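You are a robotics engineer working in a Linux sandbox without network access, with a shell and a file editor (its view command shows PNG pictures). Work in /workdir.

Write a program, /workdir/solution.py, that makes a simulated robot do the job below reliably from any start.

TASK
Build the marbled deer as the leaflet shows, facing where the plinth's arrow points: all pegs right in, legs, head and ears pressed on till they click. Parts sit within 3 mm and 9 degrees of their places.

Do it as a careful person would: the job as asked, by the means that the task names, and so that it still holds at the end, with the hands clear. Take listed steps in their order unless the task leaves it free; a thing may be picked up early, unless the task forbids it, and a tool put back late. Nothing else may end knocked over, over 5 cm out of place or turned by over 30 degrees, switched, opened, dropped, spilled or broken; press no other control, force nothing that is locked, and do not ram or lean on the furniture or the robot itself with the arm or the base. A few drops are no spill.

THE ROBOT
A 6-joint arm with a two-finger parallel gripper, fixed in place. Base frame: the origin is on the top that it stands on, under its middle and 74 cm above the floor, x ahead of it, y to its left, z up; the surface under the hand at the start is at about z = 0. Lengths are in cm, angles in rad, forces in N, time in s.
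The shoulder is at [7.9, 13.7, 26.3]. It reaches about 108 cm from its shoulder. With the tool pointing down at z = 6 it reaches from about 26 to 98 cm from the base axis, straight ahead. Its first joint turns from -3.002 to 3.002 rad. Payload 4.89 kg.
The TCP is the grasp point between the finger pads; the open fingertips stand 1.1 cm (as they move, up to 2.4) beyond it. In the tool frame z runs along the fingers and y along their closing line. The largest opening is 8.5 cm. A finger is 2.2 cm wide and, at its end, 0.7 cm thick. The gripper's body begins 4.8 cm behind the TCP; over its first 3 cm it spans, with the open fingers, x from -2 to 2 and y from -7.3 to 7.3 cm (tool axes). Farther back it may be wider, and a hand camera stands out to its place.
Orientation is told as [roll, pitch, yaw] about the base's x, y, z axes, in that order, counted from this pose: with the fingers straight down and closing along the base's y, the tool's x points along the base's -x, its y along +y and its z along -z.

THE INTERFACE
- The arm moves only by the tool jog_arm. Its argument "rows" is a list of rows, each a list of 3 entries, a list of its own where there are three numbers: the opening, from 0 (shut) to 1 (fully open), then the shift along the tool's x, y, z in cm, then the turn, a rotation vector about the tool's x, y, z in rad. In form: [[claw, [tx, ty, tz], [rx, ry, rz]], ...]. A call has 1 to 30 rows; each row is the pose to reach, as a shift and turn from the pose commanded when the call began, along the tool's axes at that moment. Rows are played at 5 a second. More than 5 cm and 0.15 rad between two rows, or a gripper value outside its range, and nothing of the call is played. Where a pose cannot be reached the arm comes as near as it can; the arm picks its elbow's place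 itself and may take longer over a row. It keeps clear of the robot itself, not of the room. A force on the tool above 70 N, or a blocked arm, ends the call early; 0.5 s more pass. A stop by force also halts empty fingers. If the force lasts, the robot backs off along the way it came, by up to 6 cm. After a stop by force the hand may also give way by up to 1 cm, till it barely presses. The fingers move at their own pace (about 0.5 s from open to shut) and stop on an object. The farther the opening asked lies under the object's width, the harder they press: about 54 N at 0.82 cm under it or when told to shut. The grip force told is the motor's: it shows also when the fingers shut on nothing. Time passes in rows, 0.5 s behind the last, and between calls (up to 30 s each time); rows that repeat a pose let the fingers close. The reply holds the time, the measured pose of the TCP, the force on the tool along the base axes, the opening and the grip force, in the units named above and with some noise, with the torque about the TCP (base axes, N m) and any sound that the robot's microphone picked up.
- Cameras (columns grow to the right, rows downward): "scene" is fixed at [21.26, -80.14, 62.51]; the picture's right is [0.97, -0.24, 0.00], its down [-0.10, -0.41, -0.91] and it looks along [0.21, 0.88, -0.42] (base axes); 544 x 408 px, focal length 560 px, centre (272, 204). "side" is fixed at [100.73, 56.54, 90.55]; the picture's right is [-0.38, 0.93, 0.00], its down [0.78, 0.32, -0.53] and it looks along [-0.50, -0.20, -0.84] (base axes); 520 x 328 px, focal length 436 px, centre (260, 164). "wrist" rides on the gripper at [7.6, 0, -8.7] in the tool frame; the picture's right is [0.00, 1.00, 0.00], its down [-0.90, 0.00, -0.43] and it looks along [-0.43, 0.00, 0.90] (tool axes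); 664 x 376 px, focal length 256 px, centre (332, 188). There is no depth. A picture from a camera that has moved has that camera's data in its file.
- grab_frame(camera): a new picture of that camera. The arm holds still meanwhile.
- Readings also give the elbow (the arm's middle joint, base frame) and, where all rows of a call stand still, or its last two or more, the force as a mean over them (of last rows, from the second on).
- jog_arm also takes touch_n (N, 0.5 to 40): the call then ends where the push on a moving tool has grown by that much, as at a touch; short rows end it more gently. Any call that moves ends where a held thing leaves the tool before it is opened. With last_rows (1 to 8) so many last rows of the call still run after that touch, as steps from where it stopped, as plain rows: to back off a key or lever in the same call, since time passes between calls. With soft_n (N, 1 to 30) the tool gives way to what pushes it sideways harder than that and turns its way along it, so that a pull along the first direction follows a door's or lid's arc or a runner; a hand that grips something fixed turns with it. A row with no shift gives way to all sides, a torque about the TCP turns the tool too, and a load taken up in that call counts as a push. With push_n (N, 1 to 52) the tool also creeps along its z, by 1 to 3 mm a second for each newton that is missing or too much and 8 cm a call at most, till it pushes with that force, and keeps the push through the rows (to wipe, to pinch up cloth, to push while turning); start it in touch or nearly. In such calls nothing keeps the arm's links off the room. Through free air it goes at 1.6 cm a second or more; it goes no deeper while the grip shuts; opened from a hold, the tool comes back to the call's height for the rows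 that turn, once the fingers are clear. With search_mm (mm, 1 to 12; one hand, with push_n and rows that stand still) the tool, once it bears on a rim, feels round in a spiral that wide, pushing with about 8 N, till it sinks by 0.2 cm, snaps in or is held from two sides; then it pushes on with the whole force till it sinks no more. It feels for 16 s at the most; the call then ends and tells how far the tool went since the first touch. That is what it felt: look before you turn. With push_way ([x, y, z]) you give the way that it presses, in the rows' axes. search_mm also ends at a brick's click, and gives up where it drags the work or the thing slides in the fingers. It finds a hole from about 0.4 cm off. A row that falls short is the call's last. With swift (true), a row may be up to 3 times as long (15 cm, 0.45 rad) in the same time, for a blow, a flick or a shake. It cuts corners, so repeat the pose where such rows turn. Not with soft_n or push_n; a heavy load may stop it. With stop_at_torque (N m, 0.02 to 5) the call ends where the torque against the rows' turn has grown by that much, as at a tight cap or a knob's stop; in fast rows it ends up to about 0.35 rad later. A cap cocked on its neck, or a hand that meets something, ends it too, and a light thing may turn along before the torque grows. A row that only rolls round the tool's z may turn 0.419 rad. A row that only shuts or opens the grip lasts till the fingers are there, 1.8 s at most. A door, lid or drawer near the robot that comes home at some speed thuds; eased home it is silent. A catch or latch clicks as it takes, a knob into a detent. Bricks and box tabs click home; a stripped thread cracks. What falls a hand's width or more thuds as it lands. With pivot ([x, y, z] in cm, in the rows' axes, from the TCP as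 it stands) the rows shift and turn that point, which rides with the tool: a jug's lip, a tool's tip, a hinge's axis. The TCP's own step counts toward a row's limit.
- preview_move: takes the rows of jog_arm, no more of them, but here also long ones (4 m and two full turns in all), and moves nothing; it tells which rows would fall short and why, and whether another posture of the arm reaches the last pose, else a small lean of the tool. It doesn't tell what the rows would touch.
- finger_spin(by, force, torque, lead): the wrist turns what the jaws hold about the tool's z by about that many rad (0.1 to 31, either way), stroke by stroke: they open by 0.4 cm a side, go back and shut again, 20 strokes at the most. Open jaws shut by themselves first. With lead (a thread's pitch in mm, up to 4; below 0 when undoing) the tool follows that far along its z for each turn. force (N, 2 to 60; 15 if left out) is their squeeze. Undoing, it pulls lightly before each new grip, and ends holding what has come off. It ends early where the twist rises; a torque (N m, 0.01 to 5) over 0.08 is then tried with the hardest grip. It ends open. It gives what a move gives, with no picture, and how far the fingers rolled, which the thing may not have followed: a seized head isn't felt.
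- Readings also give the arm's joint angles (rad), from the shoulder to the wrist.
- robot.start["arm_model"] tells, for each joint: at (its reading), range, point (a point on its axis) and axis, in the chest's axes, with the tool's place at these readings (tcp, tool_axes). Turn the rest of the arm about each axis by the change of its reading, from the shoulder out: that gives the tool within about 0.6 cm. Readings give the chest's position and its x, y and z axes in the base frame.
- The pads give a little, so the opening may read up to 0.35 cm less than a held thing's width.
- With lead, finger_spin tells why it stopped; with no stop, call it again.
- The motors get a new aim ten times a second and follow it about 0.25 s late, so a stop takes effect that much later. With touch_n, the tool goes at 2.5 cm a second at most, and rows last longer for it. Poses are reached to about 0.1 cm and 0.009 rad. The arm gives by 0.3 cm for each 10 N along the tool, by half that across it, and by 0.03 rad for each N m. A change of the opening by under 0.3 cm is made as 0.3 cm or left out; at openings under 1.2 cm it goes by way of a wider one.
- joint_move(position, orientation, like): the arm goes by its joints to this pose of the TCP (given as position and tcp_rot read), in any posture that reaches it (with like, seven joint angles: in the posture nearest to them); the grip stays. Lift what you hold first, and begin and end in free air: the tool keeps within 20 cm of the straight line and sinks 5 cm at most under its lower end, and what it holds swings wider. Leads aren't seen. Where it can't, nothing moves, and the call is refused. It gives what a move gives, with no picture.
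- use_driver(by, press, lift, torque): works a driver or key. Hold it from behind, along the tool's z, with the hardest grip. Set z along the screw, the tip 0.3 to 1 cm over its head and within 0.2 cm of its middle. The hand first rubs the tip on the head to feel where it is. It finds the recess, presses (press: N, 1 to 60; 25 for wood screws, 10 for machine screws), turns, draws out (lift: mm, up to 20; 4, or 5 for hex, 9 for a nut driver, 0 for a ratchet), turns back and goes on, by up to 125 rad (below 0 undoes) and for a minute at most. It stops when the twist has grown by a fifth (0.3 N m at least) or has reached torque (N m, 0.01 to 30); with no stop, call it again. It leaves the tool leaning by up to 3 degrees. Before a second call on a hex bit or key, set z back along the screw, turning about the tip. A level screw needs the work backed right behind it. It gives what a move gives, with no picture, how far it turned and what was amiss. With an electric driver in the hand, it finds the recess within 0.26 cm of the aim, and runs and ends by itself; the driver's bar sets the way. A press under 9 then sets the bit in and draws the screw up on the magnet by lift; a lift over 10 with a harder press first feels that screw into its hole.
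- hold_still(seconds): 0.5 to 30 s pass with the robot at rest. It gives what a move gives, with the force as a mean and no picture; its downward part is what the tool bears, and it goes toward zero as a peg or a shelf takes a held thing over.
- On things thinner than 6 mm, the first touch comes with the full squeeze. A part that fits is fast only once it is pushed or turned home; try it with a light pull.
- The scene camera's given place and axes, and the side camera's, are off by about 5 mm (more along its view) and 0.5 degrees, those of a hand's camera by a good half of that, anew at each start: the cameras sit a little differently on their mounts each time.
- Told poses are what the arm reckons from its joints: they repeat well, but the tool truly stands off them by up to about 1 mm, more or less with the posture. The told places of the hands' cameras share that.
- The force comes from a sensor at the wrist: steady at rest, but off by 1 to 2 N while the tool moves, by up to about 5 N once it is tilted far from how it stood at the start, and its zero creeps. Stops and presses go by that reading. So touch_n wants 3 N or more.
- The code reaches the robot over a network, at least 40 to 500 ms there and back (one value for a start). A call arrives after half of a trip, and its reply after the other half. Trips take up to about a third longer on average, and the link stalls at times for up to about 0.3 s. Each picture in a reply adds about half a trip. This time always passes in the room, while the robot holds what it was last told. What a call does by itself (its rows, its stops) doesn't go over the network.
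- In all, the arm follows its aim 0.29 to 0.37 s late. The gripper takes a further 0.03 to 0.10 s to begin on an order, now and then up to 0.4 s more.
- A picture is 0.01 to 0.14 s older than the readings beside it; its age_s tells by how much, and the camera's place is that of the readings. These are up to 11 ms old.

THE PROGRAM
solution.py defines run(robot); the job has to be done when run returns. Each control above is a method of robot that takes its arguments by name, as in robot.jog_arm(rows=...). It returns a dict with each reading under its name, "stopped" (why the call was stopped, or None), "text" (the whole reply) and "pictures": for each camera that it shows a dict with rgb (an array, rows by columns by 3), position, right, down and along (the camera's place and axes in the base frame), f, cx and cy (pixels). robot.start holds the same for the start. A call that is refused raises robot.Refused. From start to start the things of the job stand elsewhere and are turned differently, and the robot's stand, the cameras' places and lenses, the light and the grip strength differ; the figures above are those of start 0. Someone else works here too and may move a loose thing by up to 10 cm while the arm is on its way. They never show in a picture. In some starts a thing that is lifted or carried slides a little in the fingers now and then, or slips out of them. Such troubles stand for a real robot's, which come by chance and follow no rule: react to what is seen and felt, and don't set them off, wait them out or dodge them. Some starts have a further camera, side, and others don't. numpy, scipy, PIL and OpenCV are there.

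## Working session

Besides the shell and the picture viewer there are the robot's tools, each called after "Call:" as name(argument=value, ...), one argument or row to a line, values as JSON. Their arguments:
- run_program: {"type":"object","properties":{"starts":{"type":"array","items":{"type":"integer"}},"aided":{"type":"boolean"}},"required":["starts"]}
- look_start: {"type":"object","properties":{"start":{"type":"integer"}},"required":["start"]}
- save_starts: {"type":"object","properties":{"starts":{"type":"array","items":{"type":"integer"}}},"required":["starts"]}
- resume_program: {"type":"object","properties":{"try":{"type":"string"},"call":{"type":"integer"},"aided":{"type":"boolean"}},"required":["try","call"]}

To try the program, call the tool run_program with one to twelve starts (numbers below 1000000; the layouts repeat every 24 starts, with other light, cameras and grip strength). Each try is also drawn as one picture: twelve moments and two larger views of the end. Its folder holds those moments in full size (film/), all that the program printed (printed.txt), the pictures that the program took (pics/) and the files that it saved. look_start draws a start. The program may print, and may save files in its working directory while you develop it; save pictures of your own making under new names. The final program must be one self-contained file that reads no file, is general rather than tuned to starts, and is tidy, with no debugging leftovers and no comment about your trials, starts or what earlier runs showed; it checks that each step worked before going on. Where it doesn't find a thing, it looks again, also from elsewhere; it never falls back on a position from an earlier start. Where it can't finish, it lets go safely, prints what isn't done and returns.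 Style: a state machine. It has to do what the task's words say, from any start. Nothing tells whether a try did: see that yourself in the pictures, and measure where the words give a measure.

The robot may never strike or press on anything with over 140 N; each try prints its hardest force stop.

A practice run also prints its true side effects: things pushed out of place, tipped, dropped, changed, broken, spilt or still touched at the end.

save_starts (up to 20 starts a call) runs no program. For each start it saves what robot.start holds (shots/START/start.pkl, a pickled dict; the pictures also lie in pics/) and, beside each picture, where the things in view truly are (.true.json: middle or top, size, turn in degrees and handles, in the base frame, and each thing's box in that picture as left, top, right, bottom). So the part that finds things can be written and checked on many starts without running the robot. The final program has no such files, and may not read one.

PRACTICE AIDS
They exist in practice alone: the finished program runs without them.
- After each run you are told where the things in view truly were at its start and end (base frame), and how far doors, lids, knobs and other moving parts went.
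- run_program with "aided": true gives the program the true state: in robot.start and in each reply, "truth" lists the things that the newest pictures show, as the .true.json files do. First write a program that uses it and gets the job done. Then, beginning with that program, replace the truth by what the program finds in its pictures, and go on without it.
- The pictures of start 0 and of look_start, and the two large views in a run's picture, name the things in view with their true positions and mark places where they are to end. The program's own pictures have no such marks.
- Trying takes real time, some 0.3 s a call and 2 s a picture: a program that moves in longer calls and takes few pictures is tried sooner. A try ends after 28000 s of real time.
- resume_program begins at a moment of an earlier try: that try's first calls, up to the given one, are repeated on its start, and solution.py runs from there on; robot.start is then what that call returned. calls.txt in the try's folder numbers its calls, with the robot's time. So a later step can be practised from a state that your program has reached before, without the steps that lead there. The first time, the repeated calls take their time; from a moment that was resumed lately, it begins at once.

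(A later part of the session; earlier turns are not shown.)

```bash
cd /workdir; head -60 runs/028_start143/log.txt | cut -c1-220
```

```text
[5] pads 0.764 [ 0.244  0.123 -0.164 -0.001  0.002  0.   ]
[16] disc [15.  58.   1.2] 1.866
[29] plinth 0.595 [14.838 59.331 -0.031] leaflet 0.774 1.569
[37] leaflet 0.567 2.84 wall 0.243 [16.38  0.05]
[51] camera [ 0.235  0.112 -0.102 -0.004  0.001  0.   ] plinth 0.95 [14.694 59.313  0.006]
[51] spot wood [17. 82.  2.] [('block', 0.82, 1.0), ('block', 0.49, 1.0)]
[51] spot pink [ 7. 45.  4.] [('body', 0.87, 1.0), ('body', 0.81, 1.0)]
[57] spot pink [17. 26.  4.] [('head', 0.91, 1.0), ('head', 0.87, 1.0)]
[64] spot teal [40. 42.  1.] [('collar', 0.94, 1.0), ('collar', 0.81, 1.0)]
[64] spot gold [13. 84.  4.] [('antler', 0.78, 1.0), ('antler', 0.71, 1.0)]
[71] spot gold [14. 90.  4.] [('antler', 0.79, 1.0), ('antler', 0.79, 1.0)]
[71] spot blue [29. 64.  2.] [('leg', 0.89, -0.1), ('leg', 0.63, -0.1)]
[71] spot blue [25. 42.  2.] [('leg', 0.9, -0.1), ('leg', 0.63, -0.1)]
[71] spot blue [ 3. 58.  1.] [('right ear', 0.9, 0.1), ('left ear', 0.62, -0.1)]
[71] spot blue [18. 46.  2.] [('arm', 0.91, 1.0), ('arm', 0.71, 1.0)]
[71] spot blue [ 5. 89.  1.] [('left ear', 0.82, 0.1), ('right ear', 0.69, 0.0)]
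[74] spot blue [31. 89.  2.] [('arm', 0.84, -0.0), ('arm', 0.76, -0.0)]
[80] spot white [-8. 93.  2.] [('tail', 0.82, 1.0), ('tail', 0.77, -0.0)]
[83] spot white [34. 75.  2.] [('muzzle', 0.8, 1.0), ('muzzle', 0.77, -1.0)]
[96] camera [ 0.233  0.133 -0.067 -0.003  0.002  0.001] plinth 0.804 [14.699 59.314 -0.011]
[96] at ease arm 4.234 True
[96] ===== left leg  479
[102] inspect leg 0.897 [ 1.   -0.01 -0.07  1.82] [('leg', 0.64, -0.1)]
[106] grasp 2.2 width 4.047 line [-0. -1. -0.] along [-0.6  0.  -0.8] lean 0.945
[107] before grip 0.919 171.0 [-0.013 -0.011  0.066]
[111] gripped -0.197
[113] in hand 0.829 0.861 0.034 [ 0.05  0.    0.03 -0.02 -0.   -0.01] [ 0.06  0.01  0.04 -0.01 -0.   -0.01]
[121] in hand 0.909 0.948 0.034 [ 0.05  0.    0.04 -0.01  0.01 -0.01] [ 0.05  0.01  0.08 -0.    0.01 -0.  ]
[121] deer 0.812 679.0 [ 0.047  0.015 -0.006  0.    -0.001  0.001]
[124] in hand 0.913 0.936 0.022 [ 0.05 -0.    0.04 -0.    0.01 -0.01] [ 0.05  0.    0.08  0.    0.01 -0.  ]
[124] deer 0.811 940.0 [ 0.048  0.007 -0.011 -0.    -0.001  0.001]
[128] touch 4 0.173 [ 0.617 -0.355  1.06 ]
[129] push 20 0.123
[130] push 30 -0.017
[131] push 38 -0.027
[132] push 45 -0.037
[133] push 52 -0.187
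[140] CHECK left leg 0.933 343.0 [-0.022  0.019  0.084 -0.002  0.002  0.087] deer 0.81
[143] grasp 0.0 width 4.047 line [0. 1. 0.] along [ 0.  0. -1.] lean 0.002
[144] before grip 0.974 170.0 [-0.013  0.009 -0.006]
[148] gripped -0.167
[151] touch 4 0.088 [-0.65   1.138 -2.451]
[152] push 20 0.058
[153] push 30 -0.072
[154] push 38 -0.102
[155] push 45 -0.112
[156] push 52 -0.122
[163] CHECK left leg 0.93 289.0 [ 0.034  0.042 -0.102 -0.001  0.001  0.05 ] deer 0.757
[165] grasp 0.0 width 4.047 line [0. 1. 0.] along [ 0.  0. -1.] lean 0.002
[166] before grip 0.971 154.0 [-0.027  0.007 -0.003]
[170] gripped -0.167
[173] touch 4 -0.105 [-2.322  2.979 -6.342]
[174] push 20 -0.125
[175] push 30 -0.135
[176] push 38 -0.145
[177] push 45 -0.155
[178] push 52 -0.155
[185] CHECK left leg 0.929 281.0 [ 0.038  0.043 -0.101 -0.002  0.001  0.042] deer 0.765
[187] grasp 0.0 width 4.047 line [0. 1. 0.] along [ 0.  0. -1.] lean 0.001
[188] before grip 0.986 150.0 [-0.036  0.    -0.003]
```

```bash
cd /workdir; cat dev/src/k_scout.py
```

```text
# ---------------------------------------------------------------- looking round

ON_TABLE = np.array([1.0, 1.0, 0.1, 0.004, 0.004, 0.2])
ARM_ERROR = np.array([0.08, 0.08, 0.06, 0.003, 0.003, 0.004])
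LOOKOUT_HEIGHT = 45.0
UNKNOWN_GROUND = box((-150, -150, 0), (150, 150, 9.5), "none")
SURE, DOUBTFUL = 0.75, 0.5


class Scout:
    """Moves the hand about, and finds out with its camera how things lie."""

    def __init__(self, robot):
        self.hand, self.table = Hand(robot), Table()
        self.held, self.wary, self.pads = None, True, []

    def balls(self):
        """Balls that fill the open hand, or the hand and what it holds."""
        if self.held is None:
            return hand_balls(FULL_WIDTH)
        return np.r_[hand_balls(self.hand.width), [np.r_[solid.middle, 0.9 * solid.radius] for solid in self.held.solids]]

    def obstacles(self):
        """What the hand has to keep clear of: while it is wary, a part may be anywhere on the table."""
        return self.table.solids() + [UNKNOWN_GROUND] * self.wary

    def travel(self, T, opening=FULL_WIDTH, then=()):
        """Goes to T if there is a free way and the poses after it are in reach, and returns whether it did; empty fingers go to that opening."""
        hand, empty = self.hand, self.held is None
        floor = LOOKOUT_HEIGHT - 4 if self.table.leaflet is None else 12.5 * empty
        poses = route(hand.aim, T, hand_balls(opening) if empty else self.balls(), self.obstacles(), floor)
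        if poses is None or not hand.reaches(poses + list(then)):
            log("no way", poses is not None)
            return False
        hand.opening = opening if empty else hand.opening
        hand.go(poses)
        return True

    def climb(self, height):
        """Works the hand upward from wherever it is; returns whether it has moved."""
        poses = climb(self.hand.aim, height, self.balls(), self.obstacles())
        if len(poses) > 1:
            self.hand.go(poses, touch_n=6)
        return len(poses) > 1

    def rise(self, height):
        """Lifts the hand to at least that height and points it down."""
        here = self.hand.aim
        if here[2, 3] > height - 0.5 and lean(here) < 0.8:
            return
        poses = [shifted(upright(here, max(height, here[2, 3]) + up), inward(here[:3, 3]) * by) for by in (0, 6, 12, 22) for up in (0, 8, 16)]
        if not any(self.travel(pose) for pose in itertools.compress(poses, clearance(poses, self.balls(), self.obstacles()) > 1.5)):
            self.climb(height)

    def look(self):
        view = self.hand.look()
        return view.behind(arm_screens(view.holder)[:-1] if self.held is None else [solid.moved(view.holder) for solid in self.held.solids])

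    def look_at(self, place, distance, earlier=(), slant=0.0, screens=(), towards=None):
        """A picture of a place, from another side than the earlier views or along towards."""
        mount = self.hand.camera.mount
        poses, distances, slants = viewpoints(place, distance + np.array([0, 3, 7, 13, 22]), (-0.4, 0, 0.25, 0.5, 0.75), mount)
        gaps = clearance(poses, self.balls(), self.obstacles())
        sights = (poses @ mount)[:, :3, 2]
        cost = 0.25 * np.abs(np.nan_to_num(joints(poses)) - joints(self.hand.aim)).max(1) + 0.15 * (distances - distance) + 1.5 * np.abs(slants - slant)
        for view in earlier:
            cost += 3 * ramp(sights @ unit(place - view.pose[:3, 3]), 0.8, 1.0)
        if towards is not None:
            cost += 6 * (1 - sights @ towards)
        some = sorted(np.flatnonzero(gaps > 1.2), key=lambda i: cost[i])[:60]
        poses = poses[sorted(some, key=lambda i: cost[i] + 4 * hidden_share((poses[i] @ mount)[:3, 3], place, 1.5, screens))[:8]]
        if not (any(map(self.travel, poses)) or len(poses) and self.climb(30) and any(map(self.travel, poses))):
            raise NoWay("there is no way to a place to look from")
        return self.look()

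    # ------------------------------------------------------------ the fixtures

    def hover(self, place):
        """Takes the hand high above a place, or near there."""
        above = frame(place * [1, 1, 0] + LOOKOUT_HEIGHT * Z, turn(Z * polar(place)[1]) @ HAND_DOWN)
        if not any(self.travel(shifted(above, inward(place) * by)) for by in (0, 5, 10, 16)):
            raise NoWay("the plinth seems out of reach")

    def look_round(self):
        """Three pictures to all sides of the hand, and those of the fixed cameras."""
        hand, views, q = self.hand, [], joints(self.hand.aim)
        for roll in np.array([2.1, 0, -2.1]) * np.sign(q[5] + 1e-6):
            hand.go(by_joints(hand.aim, links(np.r_[q[:5], roll][None])[0][0]))
            views.append(self.look())
        return views + [hand.look_from(name) for name in hand.fixed_cameras]

    def find_fixtures(self):
        """Finds the plinth, the leaflet and the wall; returns the pictures taken."""
        hand, table = self.hand, self.table
        self.climb(LOOKOUT_HEIGHT)
        self.find_pads()
        views = self.look_round()
        place, vote = find_dark_disc(views)
        log("disc", place, vote)
        if vote < 0.4:
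            raise Trouble("the plinth is not in sight")
        self.hover(place)
        views = [view for view in views if view.camera is hand.camera] + self.look_round()
        matches = recognise(["plinth"], place, views, [], tries=6)
        leaflet, vote = find_leaflet(views, place)
        log("plinth", matches[0].score, matches[0].pose[:3, 3], "leaflet", leaflet.score, vote)
        if not matches or vote < 0.3:
            raise Trouble("the plinth and the leaflet can't be made out")
        table.plinth, table.leaflet = matches[0].pose, Thing("leaflet", leaflet.pose)
        table.walls = [box((-25, 12, 0), (80, 40, 150), "none").moved(leaflet.pose)]
        for side in (-1, 1):
            views.append(self.look_at(carry(leaflet.pose, (10 * side, 5, 22)), 35, slant=0.6, towards=leaflet.pose[:3, :3] @ unit([0, 1, -0.6])))
        leaflet, vote = find_leaflet(views, place)
        wall, wall_vote = find_wall(views, leaflet.pose)
        log("leaflet", leaflet.score, vote, "wall", wall_vote, twist(leaflet.pose, wall)[[1, 5]])
        table.leaflet.pose = leaflet.pose
        if wall_vote > 0.1:
            table.walls = [box((-150, -0.5, 0), (150, 40, 150), "none").moved(wall)]
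        return [view for view in views if view.camera is hand.camera]

    def find_pads(self):
        """Finds roughly where the camera truly sits, from how the pads show in it."""
        hand, camera, self.pads, found = self.hand, self.hand.camera, [], []
        for width in (2.5, FULL_WIDTH):
            hand.set_opening(width)
            view = hand.look().bare
            view.screens = []
            self.pads.append([pad_shape(hand.width), np.eye(4), [view], [0.01] * 3 + [1e-3] * 3])
        for offset in itertools.product((0, -0.25, 0.25, -0.5, 0.5), (0, -0.3, 0.3), (0, -0.45, 0.45)):
            camera.mount = camera.told @ frame(offset)
            calibrate(camera, [[shape, np.eye(4), views, spread] for shape, _, views, spread in self.pads], (6, 4, 3, 2, 1.5, 1))
            found.append((np.mean([fit(shape, T, views, spread, (1,)).score for shape, T, views, spread in self.pads]), camera.mount))
        camera.mount = max(found, key=lambda entry: entry[0])[1]
        log("pads", max(entry[0] for entry in found), twist(camera.told, camera.mount))

    def calibrate(self, distance, earlier):
        """Finds where the camera truly sits, from the pads and from the plinth seen from all sides."""
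        hand, table, views = self.hand, self.table, []
        for slant in (0, 0, 0, 0.4):
            views.append(self.look_at(carry(table.plinth, 1.6 * Z), distance, views, slant, table.surroundings()))
        screened = [view.behind(table.surroundings()) for view in views + earlier]
        start = recognise(["plinth"], table.plinth[:3, 3], views, table.surroundings(), tries=6, most_views=4)[0].pose
        start = fit(table.deer(), start, screened, ON_TABLE, WIDE).pose
        plinth = [table.deer(), shifted(start, -Z * start[2, 3]), screened, [1, 1, 0.004, 0.003, 0.003, 0.2]]
        calibrate(hand.camera, self.pads + [plinth], NEAR + FINE)
        result = fit(table.deer(), plinth[1], screened, ON_TABLE, FINE)
        log("camera", twist(hand.camera.told, hand.camera.mount), "plinth", result.score, result.pose[:3, 3])
        snap("calib", [(v, table.deer(), result.pose) for v in screened[:4]])
        if result.score < DOUBTFUL:
            raise Trouble("the plinth can't be made out")
        table.plinth = result.pose
        return views

    def follow_plinth(self):
        """Makes sure that the plinth still stands where it did, and finds it anew if it has been moved."""
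        table, screens = self.table, self.table.surroundings()
        views = [self.look_at(table.plinth[:3, 3], 32, slant=0.5, screens=screens)]
        if fit(table.deer(), table.plinth, views, ARM_ERROR, NEAR, screens).score > DOUBTFUL + 0.1:
            return
        self.hover(table.plinth[:3, 3])
        place, views = find_dark_disc(self.look_round())[0], []
        if np.linalg.norm(place - table.plinth[:3, 3]) > 15:
            place = table.plinth[:3, 3]
        for _ in range(3):
            views.append(self.look_at(place, 32 if len(table.built) > 3 else 22, views, 0.4, screens))
        starts = [table.plinth] + [match.pose for match in recognise(["plinth"], place, views, screens, tries=6)]
        best = max((fit(table.deer(), start, views, ON_TABLE, WIDE + FINE, screens) for start in starts), key=lambda result: result.score)
        log("plinth anew", best.score, twist(table.plinth, best.pose))
        if best.score < DOUBTFUL:
            raise Trouble("the deer can't be made out")
        table.plinth = best.pose

    # ------------------------------------------------------------ the loose things

    def make_out(self, kinds, place, views, screens, **options):
        """The best matches at a place; next to the block or the plinth a part may be raised and turned anyhow."""
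        matches = recognise(kinds, place, views, screens, **options)
        for rests, enough in ((raised, 0.9), (tumbled, 0.8)):
            best = max([match.score for match in matches], default=0)
            if kinds != ["block"] and best < enough and (self.table.is_uneven(place) or rests is tumbled and 0.35 < best < 0.65):
                matches += recognise(kinds, place, views, screens, rests, **options)
        return sorted(matches, key=merit, reverse=True)

    def identify(self, colour, place, views):
        """Notes the thing of that colour at a place, if there is one; adds pictures until two near ones show it."""
        table = self.table
        kinds = sorted({kind for kind in table.wanted() if MAIN_COLOUR[kind] == colour})
        screens, radius = table.solids(), min(SHAPES[kind].radius for kind in kinds)
        for _ in range(2):
            near = [view for view in views if np.linalg.norm(view.pose[:3, 3] - place) < 28 + 2 * radius]
            near = [patch.view for patch in best_patches(place, radius, near, screens, 2)] if near else []
            if len(near) < 2 or unit(place - near[0].pose[:3, 3]) @ unit(place - near[1].pose[:3, 3]) > 0.93:
                views.append(self.look_at(place, 20 + radius, near[:1], screens=screens))
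        matches = self.make_out(kinds, place, views, screens)
        log("spot", colour, place.round(), [(m.kind, round(float(m.score), 2), round(float(m.pose[2, 2]), 1)) for m in matches[:2]])
        if matches and matches[0].score > DOUBTFUL - 0.1:
            table.add(Thing(*matches[0]))

    def sort_out(self, views, tried, least_vote):
        """Goes through the spots of colour that nothing known explains, while things of that colour are missing or in doubt."""
        table, ground = self.table, self.table.ground(0.6)
        for colour in SIGNS:
            while any(MAIN_COLOUR[kind] == colour for kind in table.missing(SURE)):
                needed = least_vote if any(MAIN_COLOUR[kind] == colour for kind in table.missing(DOUBTFUL)) else 0.65
                places = [place for place, vote in find_spots(views, colour, ground, table.explaining(colour)) if vote > needed
                          and all(other != colour or np.linalg.norm((place - where)[:2]) > 2 for other, where in tried)]
                if not places:
                    break
                tried.append((colour, places[0]))
                with contextlib.suppress(NoWay):
                    self.identify(colour, places[0], views)

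    def search(self, views, focus, least_vote):
        """Finds the missing things: in these views, and then in new ones, farther and farther from the focus."""
        table, tried = self.table, []
        places = table.ground(4) + Z
        places = places[np.argsort(np.linalg.norm(places - focus, axis=1))]
        while True:
            self.sort_out(views, tried, least_vote)
            screens = table.solids()
            seen = sum(view.shows(places, screens) * (np.linalg.norm(places - view.pose[:3, 3], axis=1) < 60) for view in views)
            places = places[np.zeros(len(places)) + seen < 2]
            if not len(places) or not table.missing(0):
                return
            log("search", places[0].round(), table.missing(0))
            with contextlib.suppress(NoWay):
                for _ in range(2):
                    views.append(self.look_at(places[0], 32, views[-1:], slant=-0.4, screens=screens))
            places = places[np.linalg.norm(places - places[0], axis=1) > 14]

    def look_again(self, focus, least_vote):
        """Looks round a place anew, forgets the things that have gone from where they were, and finds the missing ones."""
        table, views, gone = self.table, [], []
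        self.rise(13)
        self.wary = True
        self.follow_plinth()
        for _ in range(3):
            views.append(self.look_at(focus * [1, 1, 0], 33, views, slant=-0.2, screens=table.deer_solids()))
        for thing in list(table.things):
            screens = table.solids(thing)
            patches = best_patches(thing.place, thing.shape.radius + 2, views, screens, 2)
            if len(patches) == 2 and np.linalg.norm((thing.place - focus)[:2]) < 25:
                result = refine(thing.kind, thing.pose, [patch.view for patch in patches], screens, FINE)
                if judge(thing.kind, result, patches).score < 0.45:
                    log("gone", thing.kind)
                    table.things.remove(thing)
                    gone.append(Thing(thing.kind, thing.pose, 0.0))
        self.search(views, focus, least_vote)
        for thing in gone:
            table.add(thing)
        self.wary = False

    def inspect(self, part):
        """Looks closely at a loose part until it is clear what it is and how it lies; returns the pictures."""
        table, place = self.table, part.place
        screens, distance = table.solids(part), 12.5 + 0.9 * part.shape.radius
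        kinds = sorted({kind for kind in table.wanted() if MAIN_COLOUR[kind] == MAIN_COLOUR[part.kind]} | {part.kind})
        views = [self.look_at(place, distance, screens=screens)]
        if part.score > DOUBTFUL and refine(part.kind, part.pose, views, screens, WIDE).score < 0.3:
            table.things.remove(part)
            raise Trouble(f"the {part.kind} is no longer where it was")
        hints, front = [part], heading(part.pose[:3, 1] if abs(part.pose[2, 1]) < 0.7 else part.pose[:3, 0])
        for side in (None, front, front + np.pi, front + np.pi / 2):
            towards = None if side is None else turn(Z * side) @ unit([1, 0, -0.7])
            views.append(self.look_at(place, distance, views, 0.3 if side is None else 0.6, screens, towards))
            matches = self.make_out(kinds, place, views, screens, most_views=len(views), hints=hints)
            best = matches[0] if matches else Match(part.kind, part.pose, 0.0)
            rivals = [match for match in matches if differ(match, best)][:1]
            log("inspect", best.kind, best.score, best.pose[2].round(2), [(m.kind, round(float(m.score), 2), round(float(m.pose[2, 2]), 1)) for m in rivals])
            if best.score < 0.3 or best.score > SURE and all((merit(best) - merit(rival)) * len(views) > 0.16 for rival in rivals):
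                break
            hints = [best] + rivals
        snap("inspect", [(v, SHAPES[best.kind], best.pose, screens) for v in views])
        table.things.remove(part)
        if best.score < DOUBTFUL:
            raise Trouble(f"the {part.kind} can't be made out where it was")
        part.kind, part.pose, part.score = best.kind, best.pose, 1 + best.score
        table.add(part)
        for thing in table.things:
            if thing is not part and min(solid.gap(part.place) for solid in thing.solids) < 8:
                result = refine(thing.kind, thing.pose, views, table.solids(thing), WIDE)
                log("   next to", thing.kind, result.score, result.seen, twist(thing.pose, result.pose).round(2))
                thing.pose = result.pose if result.score > 0.65 and result.seen > 100 else thing.pose
        return views
```

```bash
cd /workdir; cat dev/src/i_survey.py dev/src/j_table.py; cat dev/src/b_parts.py
```

```text
# ---------------------------------------------------------------- finding things from afar

def find_dark_disc(views):
    """The place within reach at which the views most agree on a dark disc of the plinth's size, and their vote."""
    steps = np.arange(-100.0, 101)
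    grid = np.stack(np.meshgrid(steps, steps, [1.2]), -1)[:, :, 0]
    radius = np.hypot(*np.meshgrid(*[np.arange(-11, 12)] * 2))
    kernels = [mask / mask.sum() for mask in (radius < 5.5, (radius > 8) & (radius < 11))]
    votes = 0
    for view in views:
        shown = view.shows(grid).astype(float)
        dark = likeness(view.sample(view.project(grid)), "black") * shown
        (disc, disc_shown), (around, around_shown) = ([cv2.filter2D(image, -1, kernel) for image in (dark, shown)] for kernel in kernels)
        votes = votes + disc - (0.35 + around / np.maximum(around_shown, 0.2)) * disc_shown
    return grid[np.unravel_index(votes.argmax(), votes.shape)], votes.max()


def open_pixels(view, screens):
    """Which pixels show neither the robot nor the screens."""
    coarse = np.stack(np.meshgrid(*[np.arange(1.5, n, 4) for n in view.size]), -1)
    hit = first_hit(view.screens + list(screens), view.pose[:3, 3], view.rays(coarse.reshape(-1, 2)), 0.15)
    free = cv2.erode(np.isinf(hit).reshape(coarse.shape[:2]).astype(np.uint8), np.ones((3, 3), np.uint8))
    return cv2.resize(free, tuple(view.size.tolist()), interpolation=cv2.INTER_NEAREST) > 0


def find_board(views, origins, slope, size, reach, screens=()):
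    """A patterned board, as the plane on which the views show the same pattern: its frame and their vote.

    The planes tried stand on the x axes of the origins and lean toward y; the board may lie reach along that axis.
    """
    across, up = np.arange(-reach - size[0] // 2, reach + size[0] // 2 + 1), np.arange(2, size[1])
    from_cell = np.array([[1, 0, across[0]], [0, slope, slope * up[0]], [0, 1, up[0]], [0, 0, 1]])
    layers = []
    for view in views:
        pattern = cv2.GaussianBlur(np.log(view.rgb[..., 1] + 0.15), (0, 0), 2)
        lens = np.array([[view.f, 0, view.centre[0]], [0, view.f, view.centre[1]], [0, 0, 1]]) @ inverse(view.pose)[:3]
        layers.append((np.dstack([pattern * 0 + 1, pattern]) * open_pixels(view, screens)[..., None], lens, view.pose[:3, 3]))
    cells = np.stack(np.meshgrid(range(len(across)), range(len(up)), [1]), -1)[:, :, 0]
    best = (None, -np.inf)
    for origin in origins:
        total, own, count = np.zeros((3, len(up), len(across)), np.float32)
        for image, lens, eye in layers:
            if unit(carry(inverse(origin), eye)) @ unit([0, -1, slope]) < 0.15:
                continue
            to_pixel = lens @ origin @ from_cell
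            flat = cv2.warpPerspective(image.astype(np.float32), to_pixel, total.shape[::-1], flags=cv2.INTER_LINEAR | cv2.WARP_INVERSE_MAP)
            flat *= ((flat[..., 0] > 0.99) & (cells @ to_pixel[2] > 1))[..., None]
            soft = cv2.GaussianBlur(flat, (0, 0), 2)
            detail = flat[..., 1] - flat[..., 0] * soft[..., 1] / (soft[..., 0] + 1e-4)
            detail /= np.sqrt(cv2.blur(detail ** 2, (7, 7)) + 0.04 ** 2)
            total, own, count = total + detail, own + detail ** 2, count + flat[..., 0]
        votes = np.convolve(((total ** 2 - own) / np.maximum(count, 2)).mean(0), np.ones(size[0] + 1) / size[0], "valid")
        if votes.max() > best[1]:
            best = (origin @ frame(X * (votes.argmax() - reach)), votes.max())
    return best


def planes_round(T, yaws, offsets):
    return [T @ frame(axes=Z * yaw) @ frame(Y * offset) for yaw in yaws for offset in offsets]


def find_leaflet(views, plinth):
    """The leaflet's pose, and how well the views bear it out."""
    rough = planes_round(frame(plinth * [1, 1, 0]), np.arange(0, 2 * np.pi, 0.08), np.arange(6, 36, 1.5))
    foot, _ = find_board(views, rough, 0.58, (42, 25), 24)
    foot, vote = find_board(views, planes_round(foot, np.linspace(-0.08, 0.08, 9), np.linspace(-1.5, 1.5, 7)), 0.58, (42, 25), 10)
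    fits = [fit(SHAPES["leaflet"], foot @ frame((x, 9.84, 0)), views, [3, 3, 0.1, 0.003, 0.003, 0.03], WIDE, spacing=4) for x in (-4, 0, 4)]
    return max(fits, key=lambda result: result.score), vote


def find_wall(views, leaflet):
    """The frame of the painted wall behind the leaflet, and the views' vote."""
    planes = planes_round(leaflet, np.arange(-0.25, 0.25, 0.025), np.arange(8, 45, 1.2))
    return find_board(views, planes, 0.0, (120, 45), 0, SHAPES["leaflet"].moved(leaflet).solids)


# For each main colour: the heights at which it is looked for, the least half width of such a thing, and how far it spreads.
SIGNS = {"wood": ((2.0,), 2.0, 14), "pink": ((3.5, 5.5), 1.5, 5), "teal": ((0.5, 2.2), 1.2, 4), "gold": ((0.6, 2.5, 4.5, 6.3), 0.3, 2.2),
         "blue": ((0.9, 2.2, 3.7), 0.5, 3), "white": ((1.3, 3.0), 0.5, 2.5)}


def colour_map(view, colour):
    like = likeness(view.rgb, colour)
    if colour == "white":
        light = np.clip(view.rgb.mean(-1) * 100, 0, 255).astype(np.uint8)
        like = like * ramp(light / (cv2.medianBlur(light, 91) + 1.0), 1.04, 1.16)
    return like.astype(np.float32)


def find_spots(views, colour, ground, screens):
    """Places over the ground at which several views show a colour that is not the screens', surest first."""
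    heights, half, extent = SIGNS[colour]
    points = ground[None] + np.array(heights)[:, None, None] * Z
    votes, weights = np.zeros((2,) + points.shape[:2])
    for view in views:
        eye, pixels = view.pose[:3, 3], view.project(points)
        shown = view.inside(pixels) & ((points - eye) @ view.pose[:3, 2] > 1)
        column, row = np.round(pixels[shown]).astype(int).T
        like = cv2.GaussianBlur(colour_map(view, colour), (0, 0), 0.6 * half * view.f / max(eye[2], 20))
        weight = open_pixels(view, screens)[row, column] * np.minimum(40 / np.linalg.norm(points[shown] - eye, axis=1), 1.2) ** 2
        votes[shown] += weight * like[row, column]
        weights[shown] += weight
    points, votes, spots = points.reshape(-1, 3), (votes / (weights + 0.6)).ravel(), []
    while votes.max() > 0.3:
        peak = place = points[votes.argmax()]
        strong = (votes > 0.6 * votes.max()) & (np.linalg.norm((points - peak)[:, :2], axis=1) < 2 * extent)
        for _ in range(4):
            near = strong & (np.linalg.norm((points - place)[:, :2], axis=1) < extent)
            place = np.average(points[near], 0, votes[near] ** 3)
        spots.append((place, votes.max()))
        votes[np.minimum(*[np.linalg.norm((points - centre)[:, :2], axis=1) for centre in (peak, place)]) < extent] = 0
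    return spots
# ---------------------------------------------------------------- what is known of the table

SEATS = {"plinth": np.eye(4)}
for _step in STEPS:
    SEATS[_step.name] = SEATS[_step.onto] @ _step.seat
KINDS = {"plinth": "plinth", **{step.name: step.kind for step in STEPS}}


class Thing:
    """A loose thing, where it was last seen, and how well it was made out there."""

    def __init__(self, kind, pose, score=1.0):
        self.kind, self.pose, self.score = kind, pose, score
        self.snags, self.stopovers, self.at_ease = 0, 0, False

    @property
    def shape(self):
        return SHAPES[self.kind]

    @property
    def place(self):
        return carry(self.pose, self.shape.middle)

    @property
    def lying(self):
        """Its pose, put right on the table if it is about there."""
        level = underside(self.kind, self.pose)
        return shifted(self.pose, -Z * level * (level < 0.25))

    @property
    def solids(self):
        return self.shape.moved(self.pose).solids


def family(kind):
    return kind.split()[-1]


class Table:
    """The loose things, the fixtures, and the deer as far as it is built."""

    def __init__(self):
        self.things, self.walls, self.known_top = [], [], []
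        self.plinth = self.leaflet = None
        self.built = {"plinth": np.eye(4)}

    def due(self):
        return [step for step in STEPS if step.name not in self.built]

    def wanted(self):
        """The kinds of the things that should be lying loose, each as often as it is there."""
        return ["block"] + [step.kind for step in self.due()]

    def like(self, kind):
        return [thing for thing in self.things if family(thing.kind) == family(kind)]

    def share(self, kind):
        return sum(family(other) == family(kind) for other in self.wanted())

    def missing(self, score):
        """The kinds of which too few have been made out that well."""
        return sorted({kind for kind in self.wanted() if sum(thing.score >= score for thing in self.like(kind)) < self.share(kind)})

    def add(self, thing):
        """Notes a thing; where that makes one too many of its kind, the least certain goes."""
        self.things.append(thing)
        self.known_top.append(thing.place)
        if len(self.like(thing.kind)) > self.share(thing.kind):
            self.things.remove(min(self.like(thing.kind), key=lambda other: other.score))

    def is_uneven(self, place):
        return min(solid.gap(place * [1, 1, 0]) for solid in self.solids() if is_support(solid)) < 4

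    def explaining(self, colour):
        """The known solids that account for a patch of that colour in a picture."""
        return [solid for solid in self.solids() if not is_support(solid) or solid.colour == colour]

    def ground(self, step):
        """Places all over the table round the plinth, within the arm's reach."""
        steps = np.arange(-56, 57, step)
        places = self.plinth[:3, 3] * [1, 1, 0] + np.stack(np.meshgrid(steps, steps, [0]), -1).reshape(-1, 3)
        x, y, _ = carry(inverse(self.leaflet.pose), places).T
        return places[(np.min([solid.gap(places + Z) for solid in self.walls + STAND], 0) > 1) & ((np.abs(x) > 21) | (y < -9.5))
                      & (np.linalg.norm(places - self.plinth[:3, 3], axis=1) < 56) & (np.linalg.norm(places[:, :2] - BASE[:2], axis=1) < 102)]

    def deer(self, names=None):
        """The built parts, or those of them that are named, in the plinth's axes."""
        names = self.built if names is None else names
        return sum((SHAPES[KINDS[name]].moved(self.built[name]) for name in names), Shape())

    def seat(self, step):
        return self.plinth @ self.built[step.onto] @ step.seat

    def deer_solids(self, without=None):
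        return self.deer([name for name in self.built if name != without]).moved(self.plinth).solids

    def surroundings(self, without=None):
        return self.walls + [solid for thing in self.things + [self.leaflet] if thing not in (without, None) for solid in thing.solids]

    def solids(self, without=None):
        return self.surroundings(without) + ([] if self.plinth is None else self.deer_solids())

    def growth(self, step=None):
        """The solids that the deer gains before that step, or in all."""
        steps = itertools.takewhile(lambda other: other is not step, self.due())
        return [solid for other in steps for solid in SHAPES[other.kind].moved(self.plinth @ SEATS[other.name]).solids]

    def foreseen(self, step, without):
        """What will stand round a part when that step has come."""
        kinds = {"block", "leaflet"} | {other.kind for other in itertools.dropwhile(lambda other: other is not step, STEPS)}
        things = [thing for thing in self.things + [self.leaflet] if thing.kind in kinds and thing is not without]
        return self.walls + self.deer_solids() + self.growth(step) + [solid for thing in things for solid in thing.solids]

    def free_spots(self, without=None, count=2):
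        """Roomy places within easy reach, on the part of the table where things have been seen to lie."""
        hull = cv2.convexHull(np.array(self.known_top, np.float32)[:, :2].copy())
        (left, near), (right, far) = hull.min((0, 1)), hull.max((0, 1))
        spots = np.array([(x, y, 0) for x in np.arange(left, right, 2) for y in np.arange(near, far, 2)
                          if cv2.pointPolygonTest(hull, (float(x), float(y)), True) > -3])
        solids = self.solids(without) + self.growth() + STAND
        room, tall = (np.min([solid.gap(spots + height * Z) for solid in solids], 0) for height in (2, 15))
        merit = np.minimum(room, 10) + 0.3 * np.minimum(tall, 22) - 0.4 * np.maximum(np.abs(np.linalg.norm(spots[:, :2] - BASE[:2], axis=1) - 60) - 12, 0)
        chosen = []
        for i in np.argsort(-merit):
            if len(chosen) < count and room[i] > 4.5 and all(np.linalg.norm(spots[i] - other) > 10 for other in chosen):
                chosen.append(spots[i])
        return chosen


def viewpoints(place, distances, slants, mount):
    """Hand poses whose camera looks at a place, with the distance and the slant of each."""
    poses, notes = [], []
    for distance, slant, yaw in itertools.product(distances, slants, np.radians(np.arange(0, 360, 15))):
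        R = turn(Z * yaw) @ HAND_DOWN @ turn(-Y * slant)
        poses.append(frame(place - R @ (mount[:3, 3] + distance * mount[:3, 2]), R))
        notes.append((distance, slant))
    return np.array(poses), *np.transpose(notes)


def hidden_share(eye, place, radius, screens):
    """How much of a ball round a place the screens hide from an eye."""
    points = place + radius * np.array([0 * X, X, -X, Y, -Y, Z])
    return np.mean(first_hit(screens, eye, points - eye) < 1)
# ---------------------------------------------------------------- the parts
# Each is modelled as it stands in the deer: z up, its front toward -y.

def side_socket(size, middle, level, half, way):
    """The mouth of a level socket in a blob of this size (a, b, c, power) whose middle is at that height."""
    a, b, c, power = size
    across, deep = (a, b) if way[1] else (b, a)
    points = []
    for u, v in half * np.array([(1, -1), (1, 0), (1, 1), (0, 1), (-1, 1), (-1, 0), (-1, -1), (0, -1)]):
        full = (1 - abs((level + v - middle) / c) ** power) ** (2 / power)
        points.append(way * deep * np.sqrt(full - (u / across) ** 2) + np.cross(Z, way) * u + Z * (level + v))
    return Mark(points, way, "hole")


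def soft_cylinder(radius, low, high, colour, edge=0.06):
    small = radius - edge
    return lathe([(small, small, low), (radius, radius, low + edge), (radius, radius, high - edge), (small, small, high)], colour, 24)


def plinth_shape():
    disc = lathe([(6.49, 6.49, 0), (6.49, 6.49, 1.26), (6.11, 6.11, 1.64)], "black", 64)
    pegs = [peg(0.45, 1.56, "black", root=0).at((side * 2.1, 0, 1.64)) for side in (-1, 1)]
    return Shape([disc] + pegs, [Mark([[0, -5.94, 1.66], [1.34, -3.98, 1.66], [-1.34, -3.98, 1.66]], Z, "pink")])


def leg_shape():
    shin = blob(1.816, 2.024, 2.885, "blue", 4.09, -0.713, 0.809, rims=(0, -1)).at((0, 0, 2.057))
    pin = lathe([(0.505, 0.505, 4.37), (0.505, 0.505, 5.665), (0.405, 0.405, 5.765)], "white", 20)
    toes = [blob(0.761, 1.017, 0.833, "black", 3.18, -0.712, n=24).at((side * 0.689, -1.948, 0.6)) for side in (-1, 1)]
    return Shape([shin, pin] + toes, [Mark(square(0.458), -Z, "hole")])


def body_shape():
    size, middle = (4.105, 2.817, 4.028, 2.79), 2.88
    belly = ring(1.516, 1.258, 0, 16)
    belly = np.c_[belly[:, 0], -size[1] * np.sqrt(1 - (belly[:, 0] / size[0]) ** 2 - np.abs(belly[:, 1] / size[2]) ** size[3]), belly[:, 1] + middle]
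    trunk = blob(*size[:3], "pink", size[3], -middle / size[2], n=48).at((0, 0, middle))
    sockets = [side_socket(size, middle, 2.2, 0.458, Y)] + [side_socket(size, middle, 4.293, 0.458, way) for way in (X, -X)]
    return Shape([trunk, peg(0.605, 2.565, "white").at((0, 0, 6.6))], sockets + [Mark(belly, -Y, "white")])


def head_shape():
    size, middle = (4.517, 2.912, 3.541, 2.754), 3.144
    solids = [blob(*size[:3], "pink", size[3], -middle / size[2], n=48).at((0, 0, middle))]
    marks = [side_socket(size, middle, 2.552, 0.456, -Y)]
    for side in (-1, 1):
        for x, z in ((3.21, 6.518), (1.254, 6.773)):
            solids.append(soft_cylinder(0.848, z - 1.8, z, "pink", 0.09).at((side * x, 0, 0)))
            marks.append(Mark(square(0.36, z) + side * x * X, Z, "hole"))
        solids.append(blob(0.353, 0.256, 0.472, "black", n=16).at((side * 1.903, -2.565, 4.266)))
    return Shape(solids, marks)


def arm_shape():
    return Shape([blob(1.162, 1.312, 2.511, "blue", 2.872).at((0, 0, 2.765)),
                  peg(0.458, 1.58, "white").at((-1.1, 0, 3.974), -Y * np.pi / 2),
                  blob(0.899, 1.059, 0.8, "black", 2.99, -0.864, n=24).at((0, 0, 0.691))])


def muzzle_shape():
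    return Shape([blob(1.822, 1.126, 1.366, "white", 2.79, -0.858).at((0, 0, 1.172)),
                  peg(0.46, 1.623, "white").at((0, 1.0, 1.15), -X * np.pi / 2),
                  blob(0.633, 0.355, 0.494, "black", n=24).at((0, -1.012, 1.557))])


def tail_shape():
    return Shape([blob(1.116, 1.27, 1.148, "white", 2.5, -0.699).at((0, 0, 0.802)),
                  peg(0.46, 1.66, "white").at((0, -1.1, 0.985), X * np.pi / 2)])


def collar_shape():
    lens = lathe([(radius, radius, z) for radius, z in ((2.1, 0), (2.49, 0.19), (2.49, 0.66), (1.8, 0.79), (0.8, 0.89))], "teal", 48)
    disc = Solid(lens.points, "teal", lines=rim(ring(2.49, 2.49, 0.66, 48), Z))
    bell = blob(0.568, 0.568, 0.568, "gold", low=-0.95, n=24).at((0, -2.906, 0.547))
    return Shape([disc, bell], [Mark(square(0.615, 0.89), Z, "gap"), Mark(square(0.615), -Z, "gap")])


def leaf_frame(side):
    return frame((side * 1.188, 0, 1.73), side * 0.728 * Y)


def ear_shape(side):
    leaf = leaf_frame(side)
    patch = ring(0.533, 1.295, 0, 16)
    return Shape([blob(1.057, 0.611, 2.003, "blue").moved(leaf), peg(0.358, 1.14, "white", root=0).at(axes=X * np.pi),
                  soft_cylinder(0.664, 0, 0.667, "blue"), blob(0.599, 0.211, 1.342, "white", n=24).at((0, -0.426, 0.111)).moved(leaf)],
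                 [Mark(np.c_[patch[:, 0], np.full(16, -0.5), patch[:, 1] + 0.262], -Y, "white").moved(leaf)])


def ear_hull(side):
    """An ear as it meets the table and the pads: its leaf has eight sides."""
    up = np.linspace(-np.pi / 2, np.pi / 2, 9)
    leaf = lathe(np.c_[1.057 * np.cos(up), 0.611 * np.cos(up), 2.003 * np.sin(up)], "blue", 8)
    return Shape([leaf.moved(leaf_frame(side))] + ear_shape(side).solids[1:3])


def antler_shape():
    rods = [((0, 0.55), (0, 2.949), 0.469), ((0, 2.949), (1.218, 5.642), 0.475),
            ((0.061, 3.377), (2.013, 4.128), 0.394), ((0.637, 4.031), (-0.277, 5.636), 0.398)]
    solids = [rod((a[0], 0, a[1]), (b[0], 0, b[1]), radius, "gold") for a, b, radius in rods]
    return Shape([solids[0], peg(0.35, 1.14, "gold", root=0).at(axes=X * np.pi), soft_cylinder(0.669, 0, 0.46, "gold", 0.02)] + solids[1:])


def block_shape():
    rails = [Solid(box((-12, front, 0), (12, back, top), "wood").points, "wood", BOX_FACES,
                   rim(np.array([[12, front, top], [12, back, top], [-12, back, top], [-12, front, top]]), Z))
             for front, back, top in ((-5.19, -1.19, 2.36), (1.32, 5.32, 1.96))]
    return Shape(rails + [box((-12, -1.5, 0), (12, 1.6, 0.4), "wood")], [Mark(ring(1.372, 1.372, 2.36, 24) + (side * 6, -3.19, 0), Z, "hole") for side in (-1, 1)])


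def leaflet_shape():
    profile = [(-9.84, 0), (5.3, 26.1), (5.6, 25.9), (-9.3, 0)]
    faces = np.r_[BOX_FACES, [unit([0, -1, 0.58]), unit([0, 1, -0.58])]]
    return Shape([Solid([(x, y, z) for x in (-21, 21) for y, z in profile], "white", faces)])


SHAPES = {"plinth": plinth_shape(), "leg": leg_shape(), "body": body_shape(), "head": head_shape(), "arm": arm_shape(),
          "muzzle": muzzle_shape(), "tail": tail_shape(), "collar": collar_shape(), "left ear": ear_shape(1),
          "right ear": ear_shape(-1), "antler": antler_shape(), "block": block_shape(), "leaflet": leaflet_shape()}
HULLS = {**SHAPES, "left ear": ear_hull(1), "right ear": ear_hull(-1)}

# A step puts a part of that kind at its seat on the part of an earlier step. It goes in along way, on a line
# through peg (both in the part's axes), for depth cm from where peg and socket meet; some parts click at the end.
Step = namedtuple("Step", "name kind onto seat way depth clicks peg", defaults=[0 * Z])
HALF_TURN = Z * np.pi
STEPS = [
    Step("left leg", "leg", "plinth", frame((2.1, 0, 1.64)), -Z, 1.56, True),
    Step("right leg", "leg", "plinth", frame((-2.1, 0, 1.64)), -Z, 1.56, True),
    Step("body", "body", "plinth", frame((0, 0, 6.03)), -Z, 1.39, False),
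    Step("left arm", "arm", "body", frame((5.15, 0, 0.317)), -X, 1.55, False, 3.974 * Z),
    Step("right arm", "arm", "body", frame((-5.15, 0, 0.317), HALF_TURN), -X, 1.55, False, 3.974 * Z),
    Step("tail", "tail", "body", frame((0, 4.0, 1.217)), -Y, 1.55, False, 0.985 * Z),
    Step("collar", "collar", "body", frame((0, 0, 6.65)), -Z, 2.5, False),
    Step("head", "head", "body", frame((0, 0, 7.5)), -Z, 1.65, True),
    Step("left ear", "left ear", "head", frame((3.21, 0, 6.518)), -Z, 1.14, True),
    Step("right ear", "right ear", "head", frame((-3.21, 0, 6.518)), -Z, 1.14, True),
    Step("left antler", "antler", "head", frame((1.254, 0, 6.773)), -Z, 1.14, False),
    Step("right antler", "antler", "head", frame((-1.254, 0, 6.773), HALF_TURN), -Z, 1.14, False),
    Step("muzzle", "muzzle", "head", frame((0, -3.97, 1.4)), Y, 1.55, False, 1.15 * Z),
]
```

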